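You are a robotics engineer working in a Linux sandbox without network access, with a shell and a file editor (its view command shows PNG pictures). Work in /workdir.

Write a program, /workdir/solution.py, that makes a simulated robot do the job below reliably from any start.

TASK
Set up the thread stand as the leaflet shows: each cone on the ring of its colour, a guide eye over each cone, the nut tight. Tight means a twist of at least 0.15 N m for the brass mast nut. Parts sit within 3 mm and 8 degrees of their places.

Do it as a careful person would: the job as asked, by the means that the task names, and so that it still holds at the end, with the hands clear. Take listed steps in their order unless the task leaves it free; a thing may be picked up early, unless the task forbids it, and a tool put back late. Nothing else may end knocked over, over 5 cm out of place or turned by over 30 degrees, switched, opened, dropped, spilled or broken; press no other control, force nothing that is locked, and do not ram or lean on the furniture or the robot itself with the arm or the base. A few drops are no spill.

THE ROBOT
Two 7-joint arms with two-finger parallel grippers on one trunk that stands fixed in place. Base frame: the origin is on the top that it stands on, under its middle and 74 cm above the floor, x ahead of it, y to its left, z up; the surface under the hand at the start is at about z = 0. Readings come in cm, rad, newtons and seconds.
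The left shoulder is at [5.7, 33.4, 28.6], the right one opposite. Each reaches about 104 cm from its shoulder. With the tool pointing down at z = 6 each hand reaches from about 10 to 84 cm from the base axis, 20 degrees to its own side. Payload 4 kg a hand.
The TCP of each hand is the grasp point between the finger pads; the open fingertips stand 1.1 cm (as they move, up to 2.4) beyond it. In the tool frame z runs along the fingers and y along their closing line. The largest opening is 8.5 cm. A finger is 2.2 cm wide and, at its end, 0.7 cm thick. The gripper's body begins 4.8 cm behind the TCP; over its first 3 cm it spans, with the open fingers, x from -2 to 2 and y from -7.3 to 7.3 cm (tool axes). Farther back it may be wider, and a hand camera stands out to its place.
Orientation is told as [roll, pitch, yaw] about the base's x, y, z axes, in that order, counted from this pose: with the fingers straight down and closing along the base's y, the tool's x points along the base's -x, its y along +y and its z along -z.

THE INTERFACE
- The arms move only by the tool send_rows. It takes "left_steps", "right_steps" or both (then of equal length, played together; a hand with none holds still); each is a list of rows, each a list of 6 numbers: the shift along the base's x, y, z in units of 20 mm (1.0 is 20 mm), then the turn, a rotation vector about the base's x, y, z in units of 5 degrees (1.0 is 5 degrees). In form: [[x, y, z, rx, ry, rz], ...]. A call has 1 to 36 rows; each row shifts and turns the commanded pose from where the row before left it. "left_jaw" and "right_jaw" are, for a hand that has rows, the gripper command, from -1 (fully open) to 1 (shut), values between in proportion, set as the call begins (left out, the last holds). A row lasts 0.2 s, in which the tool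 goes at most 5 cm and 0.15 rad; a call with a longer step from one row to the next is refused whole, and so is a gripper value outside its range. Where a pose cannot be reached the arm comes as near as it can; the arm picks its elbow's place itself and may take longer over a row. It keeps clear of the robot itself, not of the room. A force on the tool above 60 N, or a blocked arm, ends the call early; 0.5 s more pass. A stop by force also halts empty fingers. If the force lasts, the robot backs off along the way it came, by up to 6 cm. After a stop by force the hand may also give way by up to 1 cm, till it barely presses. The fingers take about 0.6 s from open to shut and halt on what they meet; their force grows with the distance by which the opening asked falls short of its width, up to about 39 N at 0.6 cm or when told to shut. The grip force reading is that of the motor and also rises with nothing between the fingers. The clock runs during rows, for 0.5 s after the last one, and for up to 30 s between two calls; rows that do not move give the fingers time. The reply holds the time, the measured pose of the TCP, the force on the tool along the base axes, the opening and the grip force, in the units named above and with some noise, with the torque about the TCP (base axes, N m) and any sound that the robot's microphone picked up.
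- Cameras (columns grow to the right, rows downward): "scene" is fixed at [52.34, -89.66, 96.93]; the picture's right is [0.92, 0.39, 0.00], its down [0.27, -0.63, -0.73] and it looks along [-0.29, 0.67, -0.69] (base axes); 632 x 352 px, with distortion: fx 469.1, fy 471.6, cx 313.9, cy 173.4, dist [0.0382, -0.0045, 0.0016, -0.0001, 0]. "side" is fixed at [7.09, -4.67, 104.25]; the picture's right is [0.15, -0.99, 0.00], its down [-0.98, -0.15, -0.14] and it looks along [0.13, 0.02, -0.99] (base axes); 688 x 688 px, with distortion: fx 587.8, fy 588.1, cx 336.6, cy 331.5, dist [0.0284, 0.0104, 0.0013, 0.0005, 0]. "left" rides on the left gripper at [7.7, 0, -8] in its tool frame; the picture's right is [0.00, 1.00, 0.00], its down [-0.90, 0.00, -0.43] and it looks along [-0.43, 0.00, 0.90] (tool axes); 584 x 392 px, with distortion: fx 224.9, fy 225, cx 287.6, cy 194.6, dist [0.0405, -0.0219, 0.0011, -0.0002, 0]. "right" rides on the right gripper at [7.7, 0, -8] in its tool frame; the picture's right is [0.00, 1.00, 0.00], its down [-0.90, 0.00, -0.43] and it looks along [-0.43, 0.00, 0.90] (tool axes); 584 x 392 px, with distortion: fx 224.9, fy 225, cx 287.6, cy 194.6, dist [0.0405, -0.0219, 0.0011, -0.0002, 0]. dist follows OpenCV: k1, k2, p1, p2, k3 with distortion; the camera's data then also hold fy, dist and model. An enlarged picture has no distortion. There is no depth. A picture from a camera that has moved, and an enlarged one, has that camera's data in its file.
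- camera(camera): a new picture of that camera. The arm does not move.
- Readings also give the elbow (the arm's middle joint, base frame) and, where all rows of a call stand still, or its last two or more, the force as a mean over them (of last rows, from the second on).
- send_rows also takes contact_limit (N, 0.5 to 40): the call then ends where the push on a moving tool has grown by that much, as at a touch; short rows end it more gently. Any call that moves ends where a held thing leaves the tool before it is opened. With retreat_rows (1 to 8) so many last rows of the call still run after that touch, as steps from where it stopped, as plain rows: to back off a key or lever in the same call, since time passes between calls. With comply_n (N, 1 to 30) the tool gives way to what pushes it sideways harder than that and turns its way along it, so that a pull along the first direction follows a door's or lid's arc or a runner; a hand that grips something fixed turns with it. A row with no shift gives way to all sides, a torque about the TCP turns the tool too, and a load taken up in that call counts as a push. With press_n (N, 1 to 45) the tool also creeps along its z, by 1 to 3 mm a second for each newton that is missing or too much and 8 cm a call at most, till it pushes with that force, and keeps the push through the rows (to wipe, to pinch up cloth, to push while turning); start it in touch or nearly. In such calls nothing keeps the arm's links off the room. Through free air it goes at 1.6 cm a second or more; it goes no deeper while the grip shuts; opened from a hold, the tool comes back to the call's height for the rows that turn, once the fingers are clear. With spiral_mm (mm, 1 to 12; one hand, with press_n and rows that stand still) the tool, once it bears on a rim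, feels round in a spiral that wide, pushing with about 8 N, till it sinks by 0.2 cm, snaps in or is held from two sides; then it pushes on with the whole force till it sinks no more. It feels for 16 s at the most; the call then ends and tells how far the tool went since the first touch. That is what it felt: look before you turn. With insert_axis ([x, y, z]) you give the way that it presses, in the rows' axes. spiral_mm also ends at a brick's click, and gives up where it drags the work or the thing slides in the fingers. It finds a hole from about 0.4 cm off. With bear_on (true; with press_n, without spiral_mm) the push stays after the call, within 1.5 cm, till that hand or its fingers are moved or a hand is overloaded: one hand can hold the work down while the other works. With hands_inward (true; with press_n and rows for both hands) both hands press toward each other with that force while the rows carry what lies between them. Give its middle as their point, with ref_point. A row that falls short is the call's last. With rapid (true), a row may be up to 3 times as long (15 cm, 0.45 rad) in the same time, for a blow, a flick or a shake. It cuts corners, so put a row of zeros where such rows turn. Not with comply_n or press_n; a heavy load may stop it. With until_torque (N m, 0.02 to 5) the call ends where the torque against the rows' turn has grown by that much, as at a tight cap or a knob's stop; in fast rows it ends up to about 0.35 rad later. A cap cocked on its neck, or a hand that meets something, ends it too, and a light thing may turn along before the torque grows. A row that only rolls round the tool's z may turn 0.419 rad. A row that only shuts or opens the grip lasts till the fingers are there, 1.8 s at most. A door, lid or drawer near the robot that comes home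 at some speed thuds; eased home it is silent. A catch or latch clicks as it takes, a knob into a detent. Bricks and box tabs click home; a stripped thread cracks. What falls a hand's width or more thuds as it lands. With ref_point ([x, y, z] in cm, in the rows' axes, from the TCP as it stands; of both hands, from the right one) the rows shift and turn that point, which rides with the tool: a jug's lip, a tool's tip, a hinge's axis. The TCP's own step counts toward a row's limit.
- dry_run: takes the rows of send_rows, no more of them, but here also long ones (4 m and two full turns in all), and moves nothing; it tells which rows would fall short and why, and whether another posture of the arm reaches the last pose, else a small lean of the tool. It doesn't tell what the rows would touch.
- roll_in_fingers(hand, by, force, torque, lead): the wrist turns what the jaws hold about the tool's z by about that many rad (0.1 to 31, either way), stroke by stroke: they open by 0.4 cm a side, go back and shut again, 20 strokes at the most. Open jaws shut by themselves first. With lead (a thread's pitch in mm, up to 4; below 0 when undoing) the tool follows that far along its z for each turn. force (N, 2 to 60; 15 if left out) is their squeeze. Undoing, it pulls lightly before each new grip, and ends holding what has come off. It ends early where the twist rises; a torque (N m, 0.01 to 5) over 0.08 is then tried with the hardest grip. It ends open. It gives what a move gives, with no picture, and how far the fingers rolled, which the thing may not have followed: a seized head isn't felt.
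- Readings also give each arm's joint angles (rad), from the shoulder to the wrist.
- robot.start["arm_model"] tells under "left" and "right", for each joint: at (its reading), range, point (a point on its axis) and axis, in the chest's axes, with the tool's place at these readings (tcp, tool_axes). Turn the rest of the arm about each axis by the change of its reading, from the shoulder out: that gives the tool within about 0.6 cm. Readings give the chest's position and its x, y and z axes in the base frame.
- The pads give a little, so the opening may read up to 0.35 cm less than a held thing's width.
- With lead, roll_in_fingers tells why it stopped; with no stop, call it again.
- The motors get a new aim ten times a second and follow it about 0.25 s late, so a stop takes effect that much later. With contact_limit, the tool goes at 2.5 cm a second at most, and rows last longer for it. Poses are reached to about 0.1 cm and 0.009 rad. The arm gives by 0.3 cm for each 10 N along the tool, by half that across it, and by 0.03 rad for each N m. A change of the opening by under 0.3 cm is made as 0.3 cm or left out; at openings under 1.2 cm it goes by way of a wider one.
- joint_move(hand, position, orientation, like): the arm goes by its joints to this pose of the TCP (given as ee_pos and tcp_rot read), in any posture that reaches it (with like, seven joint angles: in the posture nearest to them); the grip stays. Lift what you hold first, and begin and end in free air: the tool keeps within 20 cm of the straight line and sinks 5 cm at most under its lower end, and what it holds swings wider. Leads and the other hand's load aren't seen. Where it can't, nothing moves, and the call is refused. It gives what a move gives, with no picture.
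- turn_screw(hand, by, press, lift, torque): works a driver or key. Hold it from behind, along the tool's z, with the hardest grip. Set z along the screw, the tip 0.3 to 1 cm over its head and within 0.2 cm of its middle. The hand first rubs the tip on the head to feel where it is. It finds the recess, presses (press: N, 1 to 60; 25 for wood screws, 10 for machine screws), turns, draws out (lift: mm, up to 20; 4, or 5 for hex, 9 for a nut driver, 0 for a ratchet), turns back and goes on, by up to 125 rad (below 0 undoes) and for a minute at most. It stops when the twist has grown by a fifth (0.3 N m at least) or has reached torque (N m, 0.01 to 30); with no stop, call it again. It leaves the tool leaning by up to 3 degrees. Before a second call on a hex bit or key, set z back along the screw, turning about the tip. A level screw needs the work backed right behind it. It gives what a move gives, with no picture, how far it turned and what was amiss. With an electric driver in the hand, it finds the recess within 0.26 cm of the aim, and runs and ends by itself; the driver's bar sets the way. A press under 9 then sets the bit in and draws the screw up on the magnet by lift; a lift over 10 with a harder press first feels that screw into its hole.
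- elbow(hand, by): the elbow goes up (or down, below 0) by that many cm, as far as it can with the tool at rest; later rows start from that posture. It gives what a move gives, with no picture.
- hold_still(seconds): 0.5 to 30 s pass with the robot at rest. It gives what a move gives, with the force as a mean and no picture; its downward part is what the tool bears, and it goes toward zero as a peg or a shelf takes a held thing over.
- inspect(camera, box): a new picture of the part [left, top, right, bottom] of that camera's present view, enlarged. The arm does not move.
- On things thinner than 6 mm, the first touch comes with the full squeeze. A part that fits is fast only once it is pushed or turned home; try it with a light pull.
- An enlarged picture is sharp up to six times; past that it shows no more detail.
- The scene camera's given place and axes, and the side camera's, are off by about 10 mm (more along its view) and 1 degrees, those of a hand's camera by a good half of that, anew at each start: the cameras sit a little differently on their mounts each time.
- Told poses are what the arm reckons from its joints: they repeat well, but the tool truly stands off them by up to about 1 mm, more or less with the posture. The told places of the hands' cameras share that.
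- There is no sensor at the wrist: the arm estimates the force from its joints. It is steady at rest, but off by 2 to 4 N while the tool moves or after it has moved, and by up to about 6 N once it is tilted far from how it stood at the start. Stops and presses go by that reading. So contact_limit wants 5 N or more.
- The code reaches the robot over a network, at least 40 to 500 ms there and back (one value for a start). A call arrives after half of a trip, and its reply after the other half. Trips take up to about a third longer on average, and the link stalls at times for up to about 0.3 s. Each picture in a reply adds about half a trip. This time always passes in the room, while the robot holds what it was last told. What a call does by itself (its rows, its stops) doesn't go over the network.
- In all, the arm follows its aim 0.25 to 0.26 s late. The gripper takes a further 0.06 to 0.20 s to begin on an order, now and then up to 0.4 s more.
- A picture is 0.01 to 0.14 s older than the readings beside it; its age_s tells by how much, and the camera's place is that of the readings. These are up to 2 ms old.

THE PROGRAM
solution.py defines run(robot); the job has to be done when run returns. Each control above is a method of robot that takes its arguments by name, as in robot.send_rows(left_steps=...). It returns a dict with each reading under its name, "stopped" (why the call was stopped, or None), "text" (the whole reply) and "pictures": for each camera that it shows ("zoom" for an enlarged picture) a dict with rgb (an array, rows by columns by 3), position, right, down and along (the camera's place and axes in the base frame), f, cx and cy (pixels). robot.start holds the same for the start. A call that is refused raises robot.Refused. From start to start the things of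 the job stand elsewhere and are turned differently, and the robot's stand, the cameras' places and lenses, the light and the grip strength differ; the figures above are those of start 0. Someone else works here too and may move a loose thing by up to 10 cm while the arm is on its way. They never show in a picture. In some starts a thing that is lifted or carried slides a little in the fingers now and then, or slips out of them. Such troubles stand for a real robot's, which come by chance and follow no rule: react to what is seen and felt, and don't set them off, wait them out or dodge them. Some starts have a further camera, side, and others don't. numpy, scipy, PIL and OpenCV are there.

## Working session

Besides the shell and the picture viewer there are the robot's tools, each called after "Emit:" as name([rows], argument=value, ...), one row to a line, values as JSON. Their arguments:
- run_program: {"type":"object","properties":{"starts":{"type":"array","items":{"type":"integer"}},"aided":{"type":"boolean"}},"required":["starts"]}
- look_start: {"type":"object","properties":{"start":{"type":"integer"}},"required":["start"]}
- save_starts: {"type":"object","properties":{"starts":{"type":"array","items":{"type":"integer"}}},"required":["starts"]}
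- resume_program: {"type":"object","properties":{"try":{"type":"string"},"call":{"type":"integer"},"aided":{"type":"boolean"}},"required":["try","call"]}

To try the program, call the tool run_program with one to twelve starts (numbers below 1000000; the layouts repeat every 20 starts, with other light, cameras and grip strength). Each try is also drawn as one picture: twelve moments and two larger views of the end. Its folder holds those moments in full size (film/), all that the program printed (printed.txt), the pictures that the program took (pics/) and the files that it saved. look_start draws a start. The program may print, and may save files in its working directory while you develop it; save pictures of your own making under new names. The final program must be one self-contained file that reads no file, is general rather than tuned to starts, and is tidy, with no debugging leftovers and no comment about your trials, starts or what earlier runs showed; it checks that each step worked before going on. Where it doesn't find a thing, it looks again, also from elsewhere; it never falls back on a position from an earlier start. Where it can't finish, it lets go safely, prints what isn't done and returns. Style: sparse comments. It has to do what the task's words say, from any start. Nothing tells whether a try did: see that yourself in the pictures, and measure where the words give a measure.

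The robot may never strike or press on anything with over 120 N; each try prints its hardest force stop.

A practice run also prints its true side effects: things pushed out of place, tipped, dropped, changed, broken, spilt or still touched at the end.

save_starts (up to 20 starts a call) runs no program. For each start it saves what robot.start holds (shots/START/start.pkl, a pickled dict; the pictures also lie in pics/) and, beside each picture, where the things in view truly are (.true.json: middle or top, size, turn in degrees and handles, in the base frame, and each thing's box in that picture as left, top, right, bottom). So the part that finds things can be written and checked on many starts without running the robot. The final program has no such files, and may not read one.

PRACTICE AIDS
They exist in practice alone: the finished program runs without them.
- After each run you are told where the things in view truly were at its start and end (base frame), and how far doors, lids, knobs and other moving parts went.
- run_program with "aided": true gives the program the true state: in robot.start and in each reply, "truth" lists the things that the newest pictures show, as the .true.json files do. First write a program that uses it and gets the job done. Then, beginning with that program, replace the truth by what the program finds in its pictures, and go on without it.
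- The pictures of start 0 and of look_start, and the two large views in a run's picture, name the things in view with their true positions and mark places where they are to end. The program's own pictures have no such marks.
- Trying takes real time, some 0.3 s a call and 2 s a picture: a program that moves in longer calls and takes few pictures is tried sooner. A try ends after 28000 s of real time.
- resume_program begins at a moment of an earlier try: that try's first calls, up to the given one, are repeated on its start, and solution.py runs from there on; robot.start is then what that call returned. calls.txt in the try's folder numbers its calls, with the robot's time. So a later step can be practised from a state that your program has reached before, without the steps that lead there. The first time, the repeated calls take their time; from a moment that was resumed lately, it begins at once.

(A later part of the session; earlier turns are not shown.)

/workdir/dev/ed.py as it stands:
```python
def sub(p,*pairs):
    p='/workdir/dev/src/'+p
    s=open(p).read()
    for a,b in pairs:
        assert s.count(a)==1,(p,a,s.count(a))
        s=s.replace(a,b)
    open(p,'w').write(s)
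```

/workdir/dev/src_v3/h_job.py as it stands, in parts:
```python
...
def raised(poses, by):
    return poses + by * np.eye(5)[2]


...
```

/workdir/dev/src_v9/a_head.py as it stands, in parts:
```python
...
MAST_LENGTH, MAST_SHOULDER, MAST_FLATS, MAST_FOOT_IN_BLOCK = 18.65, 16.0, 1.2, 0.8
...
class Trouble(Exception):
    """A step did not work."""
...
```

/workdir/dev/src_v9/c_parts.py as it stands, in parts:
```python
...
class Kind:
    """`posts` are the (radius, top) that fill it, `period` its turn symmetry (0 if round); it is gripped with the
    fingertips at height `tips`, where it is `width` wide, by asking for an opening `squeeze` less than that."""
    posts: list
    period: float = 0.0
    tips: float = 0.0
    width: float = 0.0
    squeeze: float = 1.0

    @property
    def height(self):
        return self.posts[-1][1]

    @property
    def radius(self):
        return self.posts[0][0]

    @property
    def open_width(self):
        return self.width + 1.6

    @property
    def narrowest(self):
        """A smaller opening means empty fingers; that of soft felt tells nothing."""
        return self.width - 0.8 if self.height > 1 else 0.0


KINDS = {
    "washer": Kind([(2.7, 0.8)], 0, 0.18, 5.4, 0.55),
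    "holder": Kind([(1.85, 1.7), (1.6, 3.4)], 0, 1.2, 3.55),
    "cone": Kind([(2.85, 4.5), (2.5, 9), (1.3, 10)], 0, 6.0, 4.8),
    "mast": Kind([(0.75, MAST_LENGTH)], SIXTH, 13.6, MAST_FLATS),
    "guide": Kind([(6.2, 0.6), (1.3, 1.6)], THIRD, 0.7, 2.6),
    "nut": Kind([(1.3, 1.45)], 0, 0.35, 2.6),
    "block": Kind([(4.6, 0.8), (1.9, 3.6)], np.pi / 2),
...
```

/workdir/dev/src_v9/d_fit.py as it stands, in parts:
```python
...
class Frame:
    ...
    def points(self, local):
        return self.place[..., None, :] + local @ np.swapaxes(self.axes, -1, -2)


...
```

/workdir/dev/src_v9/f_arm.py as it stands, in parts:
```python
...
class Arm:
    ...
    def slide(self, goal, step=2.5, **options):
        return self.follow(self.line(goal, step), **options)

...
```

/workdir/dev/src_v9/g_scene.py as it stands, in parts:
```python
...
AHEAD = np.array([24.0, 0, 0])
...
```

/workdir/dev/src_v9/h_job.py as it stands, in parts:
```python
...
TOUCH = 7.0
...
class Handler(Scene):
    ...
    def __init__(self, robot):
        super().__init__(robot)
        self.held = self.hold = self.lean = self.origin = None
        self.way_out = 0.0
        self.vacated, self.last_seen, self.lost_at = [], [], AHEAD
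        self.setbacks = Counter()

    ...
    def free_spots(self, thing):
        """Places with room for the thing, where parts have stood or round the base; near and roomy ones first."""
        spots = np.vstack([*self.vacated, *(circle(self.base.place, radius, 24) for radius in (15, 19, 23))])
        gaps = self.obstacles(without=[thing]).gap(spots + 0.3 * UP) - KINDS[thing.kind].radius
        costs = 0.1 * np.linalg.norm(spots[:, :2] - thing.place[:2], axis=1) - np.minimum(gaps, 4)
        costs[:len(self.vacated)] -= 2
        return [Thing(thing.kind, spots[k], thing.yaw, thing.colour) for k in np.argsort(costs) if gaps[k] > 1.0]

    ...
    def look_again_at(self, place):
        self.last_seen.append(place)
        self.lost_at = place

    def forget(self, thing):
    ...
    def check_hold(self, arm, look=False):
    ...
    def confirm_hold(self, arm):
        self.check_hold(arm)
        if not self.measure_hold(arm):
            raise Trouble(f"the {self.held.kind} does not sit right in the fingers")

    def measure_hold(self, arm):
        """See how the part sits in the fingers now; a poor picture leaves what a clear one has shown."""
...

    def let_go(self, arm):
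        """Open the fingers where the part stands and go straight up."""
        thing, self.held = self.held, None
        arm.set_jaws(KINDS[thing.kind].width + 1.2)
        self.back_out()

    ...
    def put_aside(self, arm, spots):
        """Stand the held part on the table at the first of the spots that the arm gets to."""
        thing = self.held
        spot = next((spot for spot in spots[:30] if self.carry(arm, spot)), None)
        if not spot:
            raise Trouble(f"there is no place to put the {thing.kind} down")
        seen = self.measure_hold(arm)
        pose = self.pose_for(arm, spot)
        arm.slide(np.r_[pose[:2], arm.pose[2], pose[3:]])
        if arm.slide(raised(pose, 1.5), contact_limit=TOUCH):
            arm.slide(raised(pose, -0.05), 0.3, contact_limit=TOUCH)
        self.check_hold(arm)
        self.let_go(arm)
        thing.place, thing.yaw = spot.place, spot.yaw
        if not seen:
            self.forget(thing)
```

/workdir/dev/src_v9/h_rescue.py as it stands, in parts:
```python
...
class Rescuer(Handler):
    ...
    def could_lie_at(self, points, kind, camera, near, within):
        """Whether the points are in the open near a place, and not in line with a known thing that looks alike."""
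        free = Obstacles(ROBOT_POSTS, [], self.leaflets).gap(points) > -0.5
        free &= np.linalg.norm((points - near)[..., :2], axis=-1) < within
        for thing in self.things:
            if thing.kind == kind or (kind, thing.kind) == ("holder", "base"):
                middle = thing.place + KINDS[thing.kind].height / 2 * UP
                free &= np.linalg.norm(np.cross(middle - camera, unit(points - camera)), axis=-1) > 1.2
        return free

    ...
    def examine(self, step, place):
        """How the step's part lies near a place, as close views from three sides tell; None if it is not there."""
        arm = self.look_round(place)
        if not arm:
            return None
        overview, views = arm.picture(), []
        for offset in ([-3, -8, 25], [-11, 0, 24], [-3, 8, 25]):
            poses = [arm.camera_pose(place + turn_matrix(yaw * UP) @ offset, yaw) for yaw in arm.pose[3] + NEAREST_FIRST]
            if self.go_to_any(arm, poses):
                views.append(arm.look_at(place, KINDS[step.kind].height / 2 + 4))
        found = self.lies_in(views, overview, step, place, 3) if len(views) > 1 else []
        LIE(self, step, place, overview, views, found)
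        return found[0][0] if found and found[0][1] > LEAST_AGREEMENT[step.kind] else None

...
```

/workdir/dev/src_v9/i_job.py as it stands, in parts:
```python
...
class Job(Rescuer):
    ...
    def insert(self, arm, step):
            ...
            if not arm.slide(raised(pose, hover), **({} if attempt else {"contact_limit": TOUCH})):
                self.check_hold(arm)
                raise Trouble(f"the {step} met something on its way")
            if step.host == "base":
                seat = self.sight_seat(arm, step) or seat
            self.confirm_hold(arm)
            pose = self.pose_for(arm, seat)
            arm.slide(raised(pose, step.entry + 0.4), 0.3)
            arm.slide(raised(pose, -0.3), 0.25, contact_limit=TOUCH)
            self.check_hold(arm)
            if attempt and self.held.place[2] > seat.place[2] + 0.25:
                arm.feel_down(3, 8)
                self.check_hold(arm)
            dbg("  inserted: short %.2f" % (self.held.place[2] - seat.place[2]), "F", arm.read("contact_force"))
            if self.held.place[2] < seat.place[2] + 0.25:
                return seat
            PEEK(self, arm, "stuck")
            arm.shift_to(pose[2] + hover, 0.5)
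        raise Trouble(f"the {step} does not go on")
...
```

```bash
cd /workdir; cat dev/grid.py; cat dev/build.py; cat dev/src/y_dbg.py; wc -l runs/032_start415/calls.txt; sed -n 60,260p runs/032_start415/calls.txt | cut -c1-70 | awk '{printf "%s | ", $0} END {print ""}' | cut -c1-7000
```

```text
import cv2,numpy as np,sys,glob
# grid.py cols file...
c=int(sys.argv[1]); ims=[cv2.resize(cv2.imread(glob.glob('/workdir/runs/'+f)[0]),(584*2//max(c,2),392*2//max(c,2))) for f in sys.argv[2:]]
ims+=[ims[0]*0]*(-len(ims)%c)
cv2.imwrite('/tmp/a.png',np.vstack([np.hstack(ims[k:k+c]) for k in range(0,len(ims),c)]))
import glob,os,re,sys
final='final' in sys.argv
fs=sorted(glob.glob('/workdir/dev/src/*.py'))
code=''.join(open(f).read() for f in fs if not (final and os.path.basename(f).startswith(('y_','z_'))))
if final:
    code=''.join(l for l in code.splitlines(True) if not re.match(r'\s*(dbg|FEAT|SHOW|PEEK|DROP|STATE|DRY|LIE)\(',l)).replace('SPY(robot)','robot').replace('RESTORE(job) or ','').replace('RESTORED() or ','')
if 'resume' in sys.argv:
    import base64
    f=glob.glob('/workdir/runs/%s/state%s.pkl'%tuple(sys.argv[2:4]))[0]
    code=code.replace('_SAVED = None','_SAVED = %r'%base64.b64encode(open(f,'rb').read())).replace('start["pictures"][name]\n        self.mount','start["pictures"].get(name)\n        self.mount')
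compile(code,'solution.py','exec')
open('/workdir/solution.py','w').write(code); print(len(code.splitlines()),'lines')


import pickle, time, builtins, traceback
_LOG = open("dbg.txt", "w")
_ST = dict(truth=[], n=0, calls=0, t0=time.time())
def dbg(*a):
    builtins.print(*[np.array2string(np.asarray(x, float), precision=2, suppress_small=True, separator=",", max_line_width=999).replace(" ", "") if isinstance(x, np.ndarray) else x for x in a], file=_LOG, flush=True)
KEEP = False
def FEAT(*a): pass
def DRY(arm, reply):
    if "fall short" in reply["text"]: dbg("    dry", arm.name, reply["text"][reply["text"].find("("):][:120])
def SPY(robot):
    class Rec:
        Refused = robot.Refused; start = robot.start
        def __getattr__(s, k):
            def f(**kw):
                _ST["calls"] += 1
                r = getattr(robot, k)(**kw)
                if r.get("truth") and r.get("pictures"): _ST["truth"] = r["truth"]; _watch(r)
                _ST["last"] = r
                return r
            return f
    _ST["truth"] = _ST["first"] = robot.start.get("truth") or []
    _ST["known"] = [(t["name"], t["centre"]) for t in _ST["first"]]
    return Rec()
def _watch(r):
    for t in r["truth"]:
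        c = np.array(t["centre"])
        if any(t["name"].endswith(v) for v in _NAMES.values()) and not any(n == t["name"] and np.linalg.norm(c - p) < 0.5 for n, p in _ST["known"]):
            if c[2] - t["size"][2] / 2 < 1.0 or t["tilt"] > 8: dbg("TRUTH new place", t["name"], c, "tilt", t["tilt"], "yaw", t["yaw"], "c%d" % _ST["calls"])
            _ST["known"].append((t["name"], c))
def FINAL(job): return ""
_NAMES = {'washer': 'felt washer', 'holder': 'cone holder', 'cone': 'thread cone', 'guide': 'thread guide', 'nut': 'brass mast nut', 'block': 'mast block', 'base': 'stand base', 'mast': 'stand mast'}
def TRUE(thing, frame):
    tag = "#%d c%d" % (_ST["n"], _ST["calls"])
    ts = [t for t in _ST["truth"] if t["name"].endswith(_NAMES[thing.kind])]
    if not ts: return tag
    mid = frame.points(np.array([[0, 0, {"base": 2.7}.get(thing.kind, KINDS[thing.kind].height / 2)]]))[0]
    t = min(ts, key=lambda t: np.linalg.norm(mid - t["centre"]))
    return tag + " true-err " + str(np.round(mid - t["centre"], 2).tolist()) + (" %.1f" % np.degrees(wrap(frame.yaw - np.radians(t["yaw"] + 90), KINDS[thing.kind].period)) if KINDS[thing.kind].period else "")
def TRUE_LEAFLET(l):
    ts = [t for t in _ST["first"] + _ST["truth"] if t["name"] == "leaflet"]
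    if not ts: return ""
    t = min(ts, key=lambda t: apart(t["centre"], l)); yaw = np.radians(t["yaw"] + 90); c = np.array(t["centre"]) - 9.65 * heading(yaw)
    return "true-err " + str(np.round(np.array(l) - [c[0], c[1], yaw], 2).tolist())
def SHOW(views, visible, fitted, edges):
    _ST["n"] += 1
    pickle.dump(dict(views=[dict({k: x for k, x in vars(v).items() if k != "rgb"}, png=cv2.imencode(".png", v.rgb.round().astype(np.uint8))[1]) for v in views], place=fitted.place, axes=fitted.axes, rows=visible, match=fitted.match), open("fit%03d.pkl" % _ST["n"], "wb")) if KEEP else None
    for i, (v, rows, (pts, px, n)) in enumerate(zip(views, visible, edges)):
        im = v.rgb.clip(0, 255).astype(np.uint8).copy()
        for u in v.project(fitted.points(rows[:, :3])): cv2.circle(im, tuple(np.round(u * 16).astype(int)), 18, (0, 120, 255), -1, cv2.LINE_AA, 4)
        uv = v.project(fitted.points(pts))
        for u, r in zip(uv, ((uv - px) * n).sum(1)): cv2.circle(im, tuple(np.round(u * 16).astype(int)), 20, (0, 255, 0) if abs(r) < 1.2 else (255, 0, 0), -1, cv2.LINE_AA, 4)
        cv2.imwrite("fit%03d%s.jpg" % (_ST["n"], "ab"[i]), im[:, :, ::-1])
def PEEK(job, arm, tag):
    _ST["n"] += 1
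    v = arm.look_at(arm.place + 2 * arm.axes[:, 2], 5)
    cv2.imwrite("fit%03da.jpg" % _ST["n"], v.rgb.clip(0, 255).astype(np.uint8)[:, :, ::-1])
    dbg("  peek", tag, "#%d c%d" % (_ST["n"], _ST["calls"]), [(t["name"][-6:], t["centre"], t["yaw"]) for t in _ST["truth"] if apart(t["centre"], arm.place) < 3])
def DROP(job, arm, thing):
    dbg("DROP", thing.kind, arm.place, _ST["last"]["text"][-300:])
    for k in range(2):
        _ST["n"] += 1
        v = arm.picture() if k == 0 else View(job.rig.call("camera", camera="scene")["pictures"]["scene"])
        cv2.imwrite("fit%03da.jpg" % _ST["n"], v.rgb.clip(0, 255).astype(np.uint8)[:, :, ::-1]); dbg("  picture #%d" % _ST["n"])

def _pack(v): return dict({k: x for k, x in vars(v).items() if k != "rgb"}, png=cv2.imencode(".png", v.rgb.round().clip(0, 255).astype(np.uint8))[1])
def LIE(job, step, place, overview, views, found):
    _ST["n"] += 1
    ts = [t for t in _ST["truth"] if t["name"].endswith(_NAMES[step.kind]) and t["name"].startswith(step.colour)]
    t = min(ts, key=lambda t: apart(t["centre"], place)) if ts else None
    lie, score = found[0] if found else (np.r_[place, 0, 0, 1], 0)
    dbg("  LIE", str(step), lie[:3], "tilt %.0f az %.0f score %.2f views %d" % (np.degrees(np.arccos(lie[5])), np.degrees(np.arctan2(lie[4], lie[3])), score, len(views)), "#%d c%d" % (_ST["n"], _ST["calls"]),
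        *(("true-err", lie[:3] - t["centre"], "tilt", t["tilt"]) if t else ()))
    pickle.dump(dict(kind=step.kind, colour=step.colour, place=place, full=_pack(overview), near=[_pack(v) for v in views], true=t, truth=_ST["truth"], things=[_plain(t) for t in job.things], leaflets=job.leaflets, lie=lie, score=score), open("lie%03d.pkl" % _ST["n"], "wb"))
    ims = []
    for v in views:
        im = v.rgb.clip(0, 255).astype(np.uint8).copy()
        for j, u in enumerate(v.project(body_points(step.kind, lie))): cv2.circle(im, tuple(np.round(u * 16).astype(int)), 24, (0, 255, 0) if j < 20 else (255, 0, 255), -1, cv2.LINE_AA, 4)
        ims.append(cv2.resize(im, (292, 196)))
    if ims: cv2.imwrite("fit%03da.jpg" % _ST["n"], np.hstack(ims)[:, :, ::-1])
_SAVED = None
def _plain(t): return None if t is None else dict(vars(t))
def STATE(job, step):
    dbg("STEP", str(step), job.rig.readings["t"], "c%d" % _ST["calls"], "real %.0f" % (time.time() - _ST["t0"]))
    idx = lambda t: job.things.index(t) if t in job.things else None
    pickle.dump(dict(things=[_plain(t) for t in job.things], base=idx(job.base), parts=[(idx(s.part), s.colour) for s in job.steps], leaflets=job.leaflets, extra={k: getattr(job, k) for k in ("way_out", "scanned", "vacated", "last_seen", "lost_at", "tight", "base_in_doubt")}, arm=job.arm.name, calls=_ST["calls"],
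                     arms=[(a.mount, a.calibrated, a.aim, a.aim_axes, a in job.resting, {k: v for k, v in a.lens.items() if k != "rgb"}) for a in job.arms]), open("state%d.pkl" % _ST["calls"], "wb"))
def RESTORED(): return bool(_SAVED)
def RESTORE(job):
    if not _SAVED: return False
    import base64
    d = pickle.loads(base64.b64decode(_SAVED))
    job.things = [Thing(**t) for t in d["things"]]; job.base = job.things[d["base"]]; job.leaflets = d["leaflets"]; _ST["calls"] = d["calls"]
    for s, (i, c) in zip(job.steps, d["parts"]): s.part, s.colour = None if i is None else job.things[i], c
    for a, (m, c, aim, ax, r, lens) in zip(job.arms, d["arms"]):
        a.mount, a.calibrated, a.aim, a.aim_axes, a.lens = m, c, aim, ax, dict(lens, rgb=np.zeros((392, 584, 3)))
        if aim is None: a.aim, a.aim_axes = a.place, a.axes
        if r: job.resting.add(a)
        if a.name == d["arm"]: job.arm = a
    vars(job).update(d["extra"]); job.riders = [s.part for s in job.steps if s.part]
    return True
2993 runs/032_start415/calls.txt
60 63.6 s dry_run | 61 66.7 s send_rows | 62 66.9 s inspect | 63 67.3 s dry_run | 64 75.0 s send_rows | 65 75.2 s inspect | 66 75.4 s inspect | 67 75.6 s inspect | 68 75.9 s inspect | 69 76.1 s inspect | 70 76.4 s inspect | 71 77.2 s inspect | 72 77.5 s inspect | 73 77.8 s inspect | 74 78.1 s inspect | 75 78.4 s inspect | 76 78.7 s dry_run | 77 80.4 s send_rows | 78 80.5 s inspect | 79 80.8 s inspect | 80 81.0 s inspect | 81 81.3 s inspect | 82 81.5 s inspect | 83 81.7 s inspect | 84 82.3 s inspect | 85 82.6 s dry_run | 86 86.8 s send_rows | 87 87.0 s dry_run | 88 89.5 s send_rows | 89 89.6 s inspect | 90 89.9 s inspect | 91 90.1 s inspect | 92 90.4 s inspect | 93 90.6 s inspect | 94 90.9 s inspect | 95 92.4 s dry_run | 96 96.4 s send_rows |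 97 96.6 s inspect | 98 96.8 s inspect | 99 97.1 s inspect | 100 97.3 s inspect | 101 97.6 s inspect | 102 97.8 s inspect | 103 98.6 s inspect | 104 98.9 s dry_run | 105 102.8 s send_rows | 106 102.9 s inspect | 107 103.2 s inspect | 108 103.4 s inspect | 109 103.7 s inspect | 110 103.9 s inspect | 111 104.2 s inspect | 112 105.4 s inspect | 113 105.7 s inspect | 114 106.0 s dry_run | 115 111.8 s send_rows | 116 112.0 s inspect | 117 112.2 s inspect | 118 112.4 s inspect | 119 112.7 s inspect | 120 112.9 s inspect | 121 113.2 s inspect | 122 114.1 s inspect | 123 114.5 s inspect | 124 114.8 s dry_run | 125 114.9 s dry_run | 126 115.1 s dry_run | 127 124.1 s send_rows | 128 124.3 s inspect | 129 124.5 s inspect | 130 124.8 s inspect | 131 125.0 s inspect | 132 125.2 s inspect | 133 125.5 s inspect | 134 126.8 s inspect | 135 127.1 s dry_run | 136 130.7 s send_rows | 137 130.9 s dry_run | 138 133.3 s send_rows | 139 133.5 s inspect | 140 133.7 s inspect | 141 134.0 s inspect | 142 134.2 s inspect | 143 134.5 s inspect | 144 134.7 s inspect | 145 136.4 s inspect | 146 136.7 s inspect | 147 137.0 s dry_run | 148 137.2 s dry_run | 149 137.3 s dry_run | 150 137.5 s dry_run | 151 141.4 s send_rows | 152 141.6 s inspect | 153 141.8 s inspect | 154 142.1 s inspect | 155 142.3 s inspect | 156 142.6 s inspect | 157 142.8 s inspect | 158 144.3 s inspect | 159 144.6 s inspect | 160 144.9 s dry_run | 161 148.8 s send_rows | 162 149.0 s inspect | 163 149.2 s inspect | 164 149.4 s inspect | 165 149.7 s inspect | 166 149.9 s inspect | 167 150.2 s inspect | 168 151.3 s inspect | 169 151.6 s camera | 170 151.9 s camera | 171 152.1 s camera | 172 152.4 s camera | 173 155.1 s dry_run | 174 160.6 s send_rows | 175 161.2 s dry_run | 176 168.3 s send_rows | 177 168.5 s inspect | 178 169.6 s send_rows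 | 179 174.8 s send_rows | 180 175.0 s inspect | 181 176.6 s send_rows | 182 178.1 s send_rows | 183 179.9 s send_rows | 184 180.1 s inspect | 185 180.4 s dry_run | 186 183.9 s send_rows | 187 184.1 s inspect | 188 184.6 s inspect | 189 185.5 s send_rows | 190 186.4 s send_rows | 191 186.6 s inspect | 192 187.0 s inspect | 193 188.2 s send_rows | 194 193.0 s send_rows | 195 194.7 s send_rows | 196 196.3 s send_rows | 197 196.5 s inspect | 198 197.4 s dry_run | 199 200.7 s send_rows | 200 200.8 s inspect | 201 201.8 s send_rows | 202 207.0 s send_rows | 203 207.2 s inspect | 204 208.9 s send_rows | 205 210.5 s send_rows | 206 212.2 s send_rows | 207 212.3 s inspect | 208 212.7 s dry_run | 209 215.4 s send_rows | 210 215.5 s inspect | 211 216.0 s inspect | 212 217.2 s send_rows | 213 218.1 s send_rows | 214 218.2 s inspect | 215 218.7 s inspect | 216 220.2 s send_rows | 217 224.6 s send_rows | 218 226.5 s send_rows | 219 228.3 s send_rows | 220 228.5 s inspect | 221 229.2 s dry_run | 222 233.6 s send_rows | 223 233.8 s inspect | 224 234.8 s send_rows | 225 240.0 s send_rows | 226 240.2 s inspect | 227 241.8 s send_rows | 228 243.7 s send_rows | 229 245.2 s send_rows | 230 247.1 s send_rows | 231 247.2 s inspect | 232 247.6 s dry_run | 233 251.7 s send_rows | 234 251.8 s inspect | 235 252.3 s inspect | 236 253.3 s send_rows | 237 254.1 s send_rows | 238 254.3 s inspect | 239 254.8 s inspect | 240 256.2 s send_rows | 241 258.4 s send_rows | 242 258.6 s inspect | 243 260.8 s send_rows | 244 261.7 s send_rows | 245 261.8 s inspect | 246 262.3 s inspect | 247 264.6 s send_rows | 248 267.7 s send_rows | 249 271.3 s send_rows | 250 273.7 s send_rows | 251 274.6 s send_rows | 252 274.7 s inspect | 253 275.2 s inspect | 254 277.1 s send_rows | 255 277.4 s dry_run | 256 281.4 s send_rows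 | 257 281.6 s inspect | 258 282.8 s send_rows | 259 284.7 s send_rows | 260 286.7 s send_rows | 
```

```bash
cd /workdir; sed -n 256,340p runs/032_start415/calls.txt | awk '{printf "%s | ", $0} END {print ""}'; ls runs/032_start415/pics | grep png | awk -F_ '$1+0>=225 && $1+0<=330' | tr '\n' ' '
```

```text
256 281.4 s send_rows | 257 281.6 s inspect | 258 282.8 s send_rows | 259 284.7 s send_rows | 260 286.7 s send_rows | 261 288.2 s send_rows | 262 290.0 s send_rows | 263 290.9 s dry_run | 264 299.1 s send_rows | 265 299.3 s dry_run | 266 303.5 s send_rows | 267 303.7 s inspect | 268 303.9 s inspect | 269 304.2 s inspect | 270 304.4 s inspect | 271 304.7 s inspect | 272 304.9 s inspect | 273 305.7 s inspect | 274 305.9 s dry_run | 275 308.8 s send_rows | 276 309.0 s inspect | 277 310.5 s dry_run | 278 316.3 s send_rows | 279 316.4 s camera | 280 316.7 s dry_run | 281 318.6 s send_rows | 282 318.7 s inspect | 283 319.0 s dry_run | 284 320.6 s send_rows | 285 320.8 s inspect | 286 321.1 s dry_run | 287 322.7 s send_rows | 288 322.9 s inspect | 289 325.3 s dry_run | 290 327.1 s send_rows | 291 327.3 s camera | 292 327.6 s dry_run | 293 329.2 s send_rows | 294 329.4 s inspect | 295 329.6 s dry_run | 296 331.3 s send_rows | 297 331.5 s inspect | 298 331.7 s dry_run | 299 333.4 s send_rows | 300 333.6 s inspect | 301 336.0 s dry_run | 302 343.9 s send_rows | 303 346.3 s send_rows | 304 346.5 s camera | 305 346.7 s dry_run | 306 348.8 s send_rows | 307 349.0 s inspect | 308 349.2 s dry_run | 309 350.9 s send_rows | 310 351.1 s inspect | 311 351.3 s dry_run | 312 353.0 s send_rows | 313 353.1 s inspect | 314 353.5 s dry_run | 315 358.4 s send_rows | 316 358.5 s dry_run | 317 367.1 s send_rows | 318 368.8 s send_rows | 319 368.9 s inspect | 320 369.2 s inspect | 321 369.4 s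 inspect | 322 369.7 s inspect | 323 369.9 s inspect | 324 370.2 s inspect | 325 370.9 s inspect | 326 371.2 s inspect | 327 372.6 s dry_run | 328 374.3 s send_rows | 329 374.4 s inspect | 330 374.7 s inspect | 331 374.9 s inspect | 332 375.2 s inspect | 333 375.4 s inspect | 334 375.7 s inspect | 335 376.3 s inspect | 336 378.3 s dry_run | 337 378.5 s dry_run | 338 378.6 s dry_run | 339 379.9 s dry_run | 340 380.0 s dry_run | 
228_zoom.png 232_zoom.png 235_zoom.png 236_zoom.png 240_zoom.png 241_zoom.png 246_zoom.png 250_zoom.png 253_zoom.png 259_zoom.png 262_zoom.png 263_zoom.png 266_zoom.png 267_zoom.png 270_zoom.png 274_zoom.png 275_zoom.png 282_zoom.png 283_zoom.png 287_zoom.png 298_zoom.png 299_zoom.png 300_zoom.png 301_zoom.png 302_zoom.png 303_zoom.png 304_zoom.png 308_zoom.png 311_left.png 314_zoom.png 317_zoom.png 321_zoom.png 324_left.png 327_zoom.png 330_zoom.png 
```

```bash
cd /workdir; P=032_start415/pics; python3 dev/grid.py 3 $P/263_zoom.png $P/266_zoom.png $P/267_zoom.png $P/270_zoom.png $P/274_zoom.png $P/275_zoom.png $P/282_zoom.png $P/283_zoom.png $P/287_zoom.png $P/304_zoom.png $P/311_left.png $P/314_zoom.png $P/317_zoom.png $P/321_zoom.png $P/324_left.png
```

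```text
(no output)
```

View /tmp/a.png

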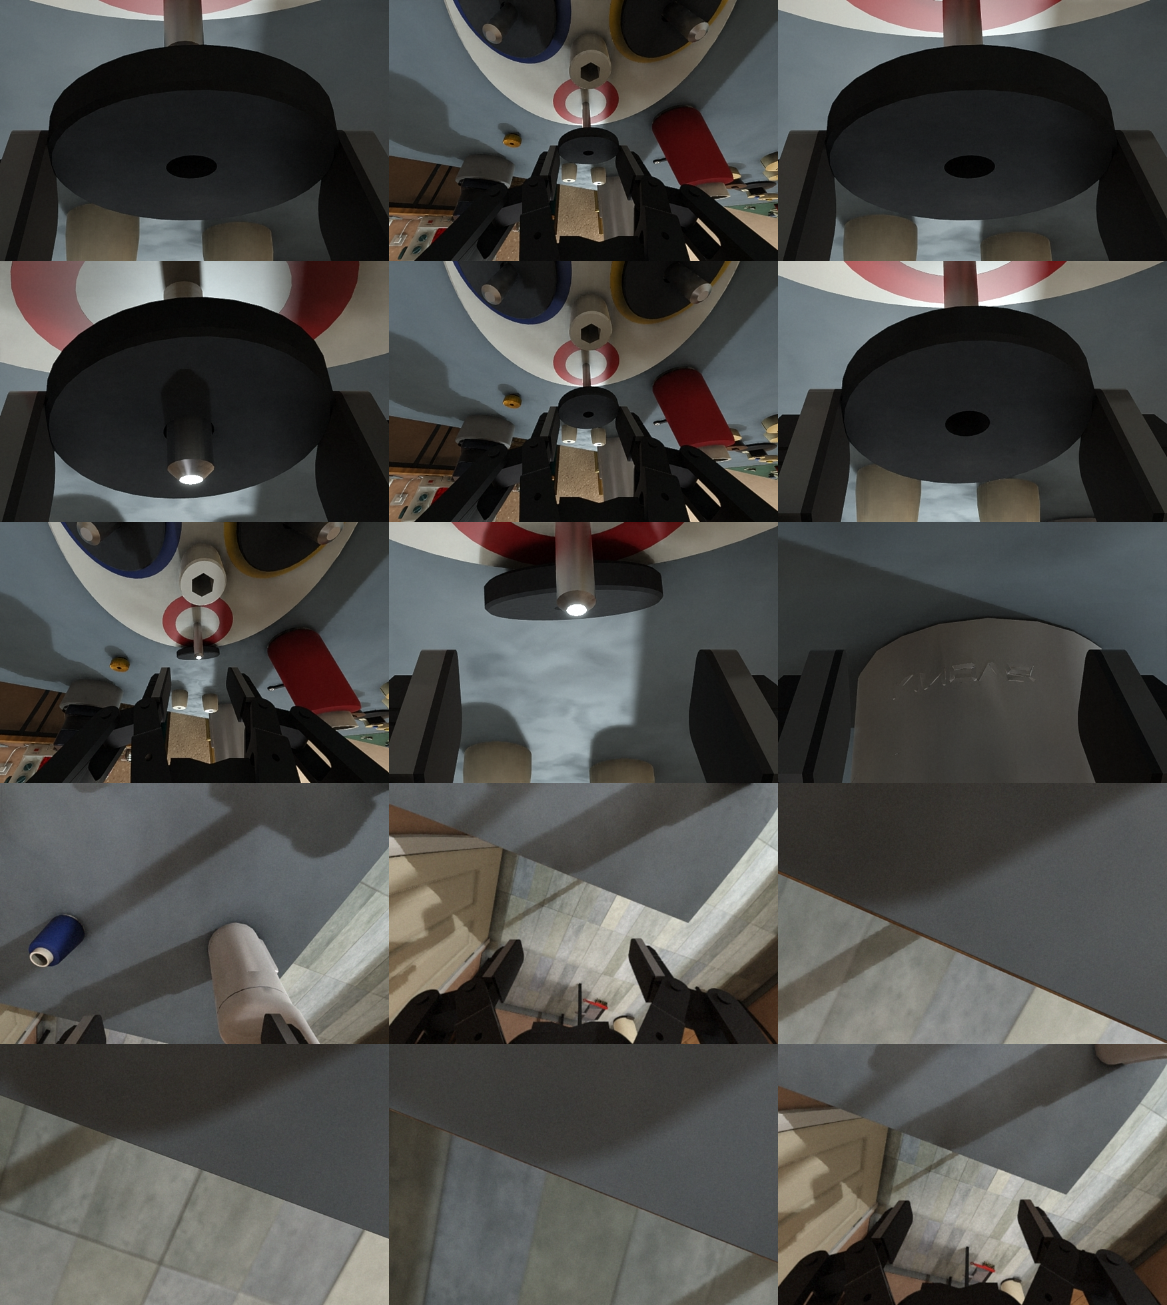

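```bash
cd /workdir; for d in runs/0*_start*; do n=$(basename $d); p=$(grep -h -E "slipped|sit right|had fallen" $d/printed.txt 2>/dev/null | sed 's/Trying again: the //; s/ out of the fingers.//; s/ in the fingers.//' | tr '\n' ';'); e=$(tail -1 $d/printed.txt 2>/dev/null| cut -c1-14); [ -n "$p" ] && echo "$n $p => $e"; done | cut -c1-200 | tail -60; ls -d runs/0*_start* | wc -l; cat dev/z_exp_rescue.py
```

```text
014_start14 cone slipped; => Not done: fitt
014_start4 washer slipped; => Not done: fitt
014_start6 cone slipped; => The thread sta
014_start7 washer slipped; => The thread sta
014_start9 washer slipped; => The thread sta
015_start0 washer does not sit right;washer does not sit right;washer slipped; => Trying again: 
016_start202 washer slipped;cone slipped; => The thread sta
016_start204 washer slipped; => The thread sta
016_start205 washer slipped;washer slipped;cone slipped;mast does not sit right; => The thread sta
016_start211 washer slipped; => The thread sta
016_start214 cone slipped;guide slipped; => The thread sta
016_start218 cone slipped;cone does not sit right; => The thread sta
016_start219 washer slipped;guide slipped;guide slipped; => Not done: fitt
017_start223 washer does not sit right;washer slipped; => Not done: fitt
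017_start229 washer slipped; => The thread sta
017_start236 washer slipped;holder does not sit right;holder slipped; => Not done: fitt
018_start223 washer slipped;cone does not sit right; => The thread sta
018_start236 cone does not sit right; => The thread sta
018_start241 washer does not sit right;cone slipped;cone slipped; => The thread sta
019_start264 guide slipped; => The thread sta
019_start269 cone slipped;cone does not sit right; => The thread sta
019_start274 cone slipped;guide slipped; => The thread sta
020_start293 washer slipped; => The thread sta
020_start298 washer slipped; => The thread sta
021_start320 washer slipped; => The thread sta
021_start322 guide does not sit right;guide slipped; => The thread sta
021_start323 cone does not sit right; => The thread sta
021_start324 cone slipped; => Not done: fitt
021_start325 cone does not sit right; => The thread sta
021_start326 washer slipped;cone slipped;guide slipped; => Not done: sett
021_start329 cone slipped; => Not done: fitt
021_start330 washer slipped;washer slipped;holder slipped;cone slipped; => Not done: fitt
021_start331 holder slipped; => Not done: fitt
022_start11 washer slipped; => Trying again: 
022_start3 washer slipped; => Trying again: 
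025_start344 washer slipped; => Trying again: 
026_start350 mast slipped; => Not done: fitt
026_start351 cone slipped; => The thread sta
026_start352 washer slipped;washer does not sit right;cone slipped; => The thread sta
026_start353 cone slipped; => The thread sta
027_start366 cone slipped;blue cone had fallen.; => The thread sta
027_start367 washer slipped; => The thread sta
027_start368 washer slipped;washer had fallen.; => The thread sta
027_start369 cone slipped; => Not done: fitt
027_start370 nut slipped; => The thread sta
027_start372 cone slipped; => The thread sta
029_start369 cone does not sit right; => The thread sta
031_start369 red cone had fallen.;red cone had fallen.; => The thread sta
032_start415 washer does not sit right; => Not done: fitt
032_start417 washer slipped; => Not done: fitt
032_start424 washer slipped; => The thread sta
032_start425 washer slipped; => The thread sta
165


def _drop(job, rng, kind, where):
    things = job.loose(kind); things = [t for t in things if t.colour != "green"]
    thing = things[rng.integers(len(things))]
    if where == "table":
        spots = job.free_spots(thing); gaps = job.obstacles(without=[thing]).gap(np.array([s.place for s in spots]) + 0.3 * UP)
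        spots = [s for s, g in zip(spots, gaps) if g > 5] or spots
    else:
        r = rng.uniform(*{"base": (2, 7), "edge": (8, 10.5)}[where])
        spots = [Thing(kind, job.base.place + r * heading(a) + 5.5 * UP) for a in rng.uniform(0, 7, 6)]
    first = {"washer": 0, "holder": -0.38, "cone": 0}[kind] * (where == "table")
    for spot in spots[:8]:
        ways = job.transfers(thing, spot, LEANS[np.abs(LEANS - first) < 0.02]) or job.transfers(thing, spot)
        if ways: break
    arm = job.pick(thing, ways)
    job.carry(arm, spot, 7 if where == "table" else rng.uniform(1, 4))
    if where == "table":
        for lean in (1.0, 0.8, -0.8):
            goal = arm.pose; goal[4] = lean; goal[2] -= 3
            if not arm.falls_short(arm.line(goal)) and job.obstacles(arm, [thing]).clearance(arm.line(goal), 8.5).min() > 0.5:
                arm.slide(goal); break
    at = arm.place
    job.held = None; job.things.remove(thing)
    goal = arm.pose; goal[:3] += 0.8 * heading(rng.uniform(0, 7))
    arm.follow([goal, goal, goal], 8.5); arm.resync(); arm.shift_to(25); job.way_out = 0
    job.rig.call("hold_still", seconds=3)
    return thing, at
def run(robot):
    job = Job(SPY(robot)); job.first_glance(); job.keep_at(job.get_ready); job.scanned = []
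    rng = np.random.default_rng(int(abs(robot.start["left_ee_pos"][0]) * 100))
    job.keep_at(job.fit_part, job.steps[0])
    plan = [("cone", "table"), ("holder", "table"), ("washer", "base"), ("holder", "base"), ("cone", "table"), ("washer", "edge"), ("holder", "table"), ("cone", "base")]
    for kind, where in plan:
        try:
            job.recover()
            thing, at = _drop(job, rng, kind, where)
            job.look_again_at(at * [1, 1, 0])
            step = next(s for s in job.steps if not s.part and (s.kind, s.colour) == (kind, thing.colour))
            dbg("DROPPED", kind, where, at, "c%d" % _ST["calls"], "real %.0f" % (time.time() - _ST["t0"]))
            for k in range(4):
                try:
                    job.recover(); job.take_stock(step)
                    if kind not in job.missing(): break
                except Trouble as trouble:
                    dbg("TROUBLE", trouble)
            dbg("RESULT", kind, where, "ok" if kind not in job.missing() else "FAILED", "after", k, "j", *[a.read("joint angles")[4:6] for a in job.arms])
            if kind in job.missing(): break
        except Exception as e:
            dbg("EXC", traceback.format_exc()[-600:])
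            if not isinstance(e, Trouble): break
    job.keep_at(job.clear_hands)
```

```bash
cd /workdir/dev; cat ed.py; grep -h -A4 "^pick mast" ../runs/02[67]_start*/dbg.txt | head -0; for f in ../runs/02[0167]_start*/dbg.txt; do awk '/^pick mast/{m=1} m&&/gripped/{printf "%s/%s ", $2, $3; m=0}' $f; done; echo; awk '/^pick mast/{m=1} /^STEP guide/{m=0} m&&/ move /{for(i=1;i<=NF;i++) if($i=="o" && $(i+1)<1.6) print $(i+1)}' ../runs/02[0167]_start*/dbg.txt | sort | uniq -c
```

```text
def sub(p,*pairs):
    p='/workdir/dev/src/'+p
    s=open(p).read()
    for a,b in pairs:
        assert s.count(a)==1,(p,a,s.count(a))
        s=s.replace(a,b)
    open(p,'w').write(s)
1.21/24.5 1.21/27.5 1.19/38. 1.2/35.3 1.18/30.1 1.2/33.4 1.22/24.4 1.18/37.1 1.21/40.6 1.21/38.7 1.19/25.1 1.19/39.4 1.2/29.1 1.2/29.3 1.2/33.2 1.2/30.7 1.19/31.1 1.2/21.3 1.2/19.3 1.19/29.9 1.2/31.9 1.2/33.1 1.21/34.3 1.21/35.7 1.2/32.9 1.19/36.8 1.19/33.2 1.19/18.3 1.2/23. 1.2/20.9 1.2/19.1 1.21/31.9 
      1 0.19
     17 1.18
     51 1.19
    117 1.2
     74 1.21
      7 1.22
```

```bash
cd /workdir/dev; python3 - <<'E'
from ed import sub
sub('c_parts.py',
('''    fingertips at height `tips`, where it is `width` wide, by asking for an opening `squeeze` less than that."""''',
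 '''    fingertips at height `tips`, where it is `width` wide, by asking for an opening `squeeze` less than that. An opening
    under `narrowest` means that the hold is lost; that of soft felt tells nothing."""'''),
('''    squeeze: float = 1.0
''','''    narrowest: float = 0.0
    squeeze: float = 1.0
'''),
('''
    @property
    def narrowest(self):
        """A smaller opening means empty fingers; that of soft felt tells nothing."""
        return self.width - 0.8 if self.height > 1 else 0.0
''',''),
('0, 0.18, 5.4, 0.55)','0, 0.18, 5.4, 0, 0.55)'),
('0, 1.2, 3.55)','0, 1.2, 3.55, 2.75)'),
('0, 6.0, 4.8)','0, 6.0, 4.8, 4.0)'),
('13.6, MAST_FLATS)','13.6, MAST_FLATS, 1.08)'),
('THIRD, 0.7, 2.6)','THIRD, 0.7, 2.6, 1.8)'),
('0, 0.35, 2.6)','0, 0.35, 2.6, 1.8)'))
sub('h_job.py',
('self.vacated, self.last_seen, self.lost_at = [], [], AHEAD','self.vacated, self.last_seen, self.lost_at = [], [], [AHEAD]'),
('        self.lost_at = place\n','        self.lost_at = [*self.lost_at[-2:], place]\n'),
('''        if not self.measure_hold(arm):
            raise Trouble(f"the {self.held.kind} does not sit''','''        if not self.measure_hold(arm):
            self.look_again_at(self.held.place)
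            raise Trouble(f"the {self.held.kind} does not sit'''),
('''near and roomy ones first."""
''','''near and roomy ones first."""
        if thing.kind == "mast":
            return []
'''),
('''    def let_go(self, arm):''','''    def lower(self, arm, pose, step):
        """Go down to the pose or to a touch, also where the part shifts in the fingers on the way."""
        for _ in range(3):
            arm.slide(pose, step, contact_limit=TOUCH)
            interrupted = arm.emptied
            self.check_hold(arm)
            if not interrupted:
                break

    def let_go(self, arm):'''),
('''            arm.slide(raised(pose, -0.05), 0.3, contact_limit=TOUCH)
''','''            self.lower(arm, raised(pose, -0.05), 0.3)
'''))
sub('h_rescue.py',
('in the open near a place, and','in the open near one of some places, and'),
('free &= np.linalg.norm((points - near)[..., :2], axis=-1) < within','free &= np.linalg.norm((points[..., None, :] - near)[..., :2], axis=-1).min(-1) < within'),
('overview, step, place, 3)','overview, step, [place], 3)'))
sub('i_job.py',
('''            arm.slide(raised(pose, -0.3), 0.25, contact_limit=TOUCH)
            self.check_hold(arm)
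''','''            self.lower(arm, raised(pose, -0.3), 0.25)
'''))
E
grep -n "free_spots\|put_aside" src/*.py
```

```text
src/h_job.py:95:    def free_spots(self, thing):
src/h_job.py:108:        for spot in self.free_spots(thing)[:30]:
src/h_job.py:315:    def put_aside(self, arm, spots):
src/h_rescue.py:82:        spots, obstacles = self.free_spots(Thing(kind, lie[:3]))[:15], self.obstacles()
src/h_rescue.py:105:            spots = [spot for spot in self.free_spots(thing) if apart(spot.place, lie) > 18]
src/h_rescue.py:107:            self.put_aside(self.pick(thing, ways), spots)
src/i_job.py:190:                self.put_aside(self.pick(thing, relays[0][1]), [spot for _, _, spot in relays])
src/i_job.py:277:            self.put_aside(self.arm, [self.origin, *self.free_spots(self.held)])
```

```bash
cd /workdir; for f in runs/0{16,17,18,19,20,21,26,27}_start*/dbg.txt; do n=$(grep -c "^pick mast" $f); [ $n -gt 1 ] && echo $f $n; done; for f in runs/0{16,17,18,19,20,21,26,27}_start*/dbg.txt; do s=$(echo $f | sed 's/.*start//; s/\/.*//'); grep -q "^pick mast" $f && echo $((s%20)); done | sort -n | uniq -c | awk '{printf "%s:%s ", $2, $1}'; python3 dev/build.py
```

```text
runs/016_start205/dbg.txt 2
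runs/021_start322/dbg.txt 2
runs/026_start353/dbg.txt 2
0:4 1:5 2:3 3:3 4:3 5:6 6:5 7:3 8:3 9:2 10:3 11:3 12:3 13:3 14:5 15:3 16:3 17:3 18:3 19:6 2118 lines
grep: runs/027_start*/dbg.txt: No such file or directory
bash: [: -gt: unary operator expected
grep: runs/027_start*/dbg.txt: No such file or directory
```

Emit:
run_program(starts=[415,417])

```text
start 415: the program ran to its end; ended at 808 s after 497 calls; force stops 0; side effects: none; picture: runs/033_start415/film.png
truly, at the start (base frame, cm): thread stand base middle [32.2, -2.6, 2.7], turned 5.0 degrees; felt washer middle [10.3, 17.3, 0.4], turned -131.0 degrees; cone holder middle [8.5, -15.4, 1.7], turned 43.0 degrees; felt washer middle [15.6, 31.8, 0.4], turned -56.0 degrees; cone holder middle [30.4, 15.3, 1.7], turned -119.0 degrees; felt washer middle [24.8, 27.4, 0.4], turned 81.0 degrees; cone holder middle [10.6, -22.5, 1.7], turned -32.0 degrees; blue thread cone middle [34.4, 40.8, 5.0], turned -41.0 degrees; red thread cone middle [31.4, -17.9, 5.0], turned 0.0 degrees; yellow thread cone middle [47.7, 27.4, 5.0], turned -179.0 degrees; stand mast middle [45.4, 13.9, 10.1], turned -122.0 degrees; thread guide middle [26.0, -30.5, 0.8], turned 76.0 degrees; brass mast nut middle [14.6, -1.2, 0.7], turned 59.0 degrees; green thread cone middle [48.0, -17.0, 5.0], turned 90.0 degrees; leaflet middle [63.0, 0.9, 13.3], turned -87.0 degrees; mast block middle [45.4, 13.9, 1.8], turned -122.0 degrees
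truly, at the end (base frame, cm): thread stand base middle [32.2, -2.6, 2.7], turned 5.0 degrees; felt washer middle [31.7, 2.8, 1.8], turned 174.0 degrees; cone holder middle [31.8, 2.8, 3.9], turned 33.0 degrees; felt washer middle [27.7, -5.7, 1.8], turned -166.0 degrees; cone holder middle [37.1, -4.9, 3.9], turned -129.0 degrees; felt washer middle [37.0, -4.8, 1.8], turned 92.0 degrees; cone holder middle [27.8, -5.7, 3.9], turned -35.0 degrees; blue thread cone middle [31.8, 2.8, 7.2], turned -103.0 degrees; red thread cone middle [27.8, -5.6, 7.2], turned -11.0 degrees; yellow thread cone middle [37.2, -4.9, 7.2], turned 141.0 degrees; stand mast middle [32.2, -2.6, 10.7], turned -115.0 degrees; thread guide middle [31.0, -3.3, 18.2], turned 124.0 degrees; brass mast nut middle [32.2, -2.6, 19.7], turned 64.0 degrees; form plate middle [26.5, -62.5, 1.3], turned -84.0 degrees; chest section middle [27.8, -49.5, 1.2], turned -79.0 degrees; belly section middle [36.1, -62.0, 1.2], turned -95.0 degrees
Trying again: the washer slipped out of the fingers.
The thread stand is set up.

start 417: the program ran to its end; ended at 681 s after 384 calls; force stops 0; side effects: none; picture: runs/033_start417/film.png
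truly, at the start (base frame, cm): thread stand base middle [31.3, 9.6, 2.7], turned 89.0 degrees; felt washer middle [44.2, 31.0, 0.4], turned 89.0 degrees; cone holder middle [31.6, -9.4, 1.7], turned 6.0 degrees; felt washer middle [24.2, 39.1, 0.4], turned -175.0 degrees; cone holder middle [13.0, 5.9, 1.7], turned -129.0 degrees; felt washer middle [23.7, 24.5, 0.4], turned 10.0 degrees; cone holder middle [18.8, -33.1, 1.7], turned -97.0 degrees; blue thread cone middle [33.9, 25.0, 5.0], turned 133.0 degrees; red thread cone middle [38.9, -7.7, 5.0], turned 96.0 degrees; yellow thread cone middle [35.0, 35.9, 5.0], turned 152.0 degrees; stand mast middle [46.7, 10.0, 10.1], turned -70.0 degrees; thread guide middle [30.8, -24.2, 0.8], turned -73.0 degrees; brass mast nut middle [24.1, -13.9, 0.7], turned 8.0 degrees; green thread cone middle [48.0, -17.0, 5.0], turned 90.0 degrees; mast block middle [46.7, 10.0, 1.8], turned -70.0 degrees; leaflet middle [63.3, 1.4, 13.3], turned -92.0 degrees
truly, at the end (base frame, cm): thread stand base middle [31.3, 9.6, 2.7], turned 89.0 degrees; felt washer middle [25.9, 9.8, 1.8], turned 57.0 degrees; cone holder middle [25.9, 9.7, 3.9], turned 12.0 degrees; felt washer middle [33.9, 4.9, 1.8], turned 124.0 degrees; cone holder middle [34.0, 14.3, 3.9], turned -85.0 degrees; felt washer middle [34.1, 14.3, 1.8], turned -8.0 degrees; cone holder middle [33.9, 4.9, 3.9], turned -61.0 degrees; blue thread cone middle [26.0, 9.8, 7.2], turned 72.0 degrees; red thread cone middle [33.9, 4.8, 7.2], turned 103.0 degrees; yellow thread cone middle [34.1, 14.3, 7.2], turned 114.0 degrees; stand mast middle [31.3, 9.7, 10.7], turned -90.0 degrees; thread guide middle [32.0, 10.8, 18.2], turned -32.0 degrees; brass mast nut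 middle [31.3, 9.7, 19.7], turned 30.0 degrees; form plate middle [26.5, -62.5, 1.3], turned -84.0 degrees; chest section middle [27.8, -49.5, 1.2], turned -79.0 degrees; belly section middle [36.1, -62.0, 1.2], turned -95.0 degrees
The thread stand is set up.
```

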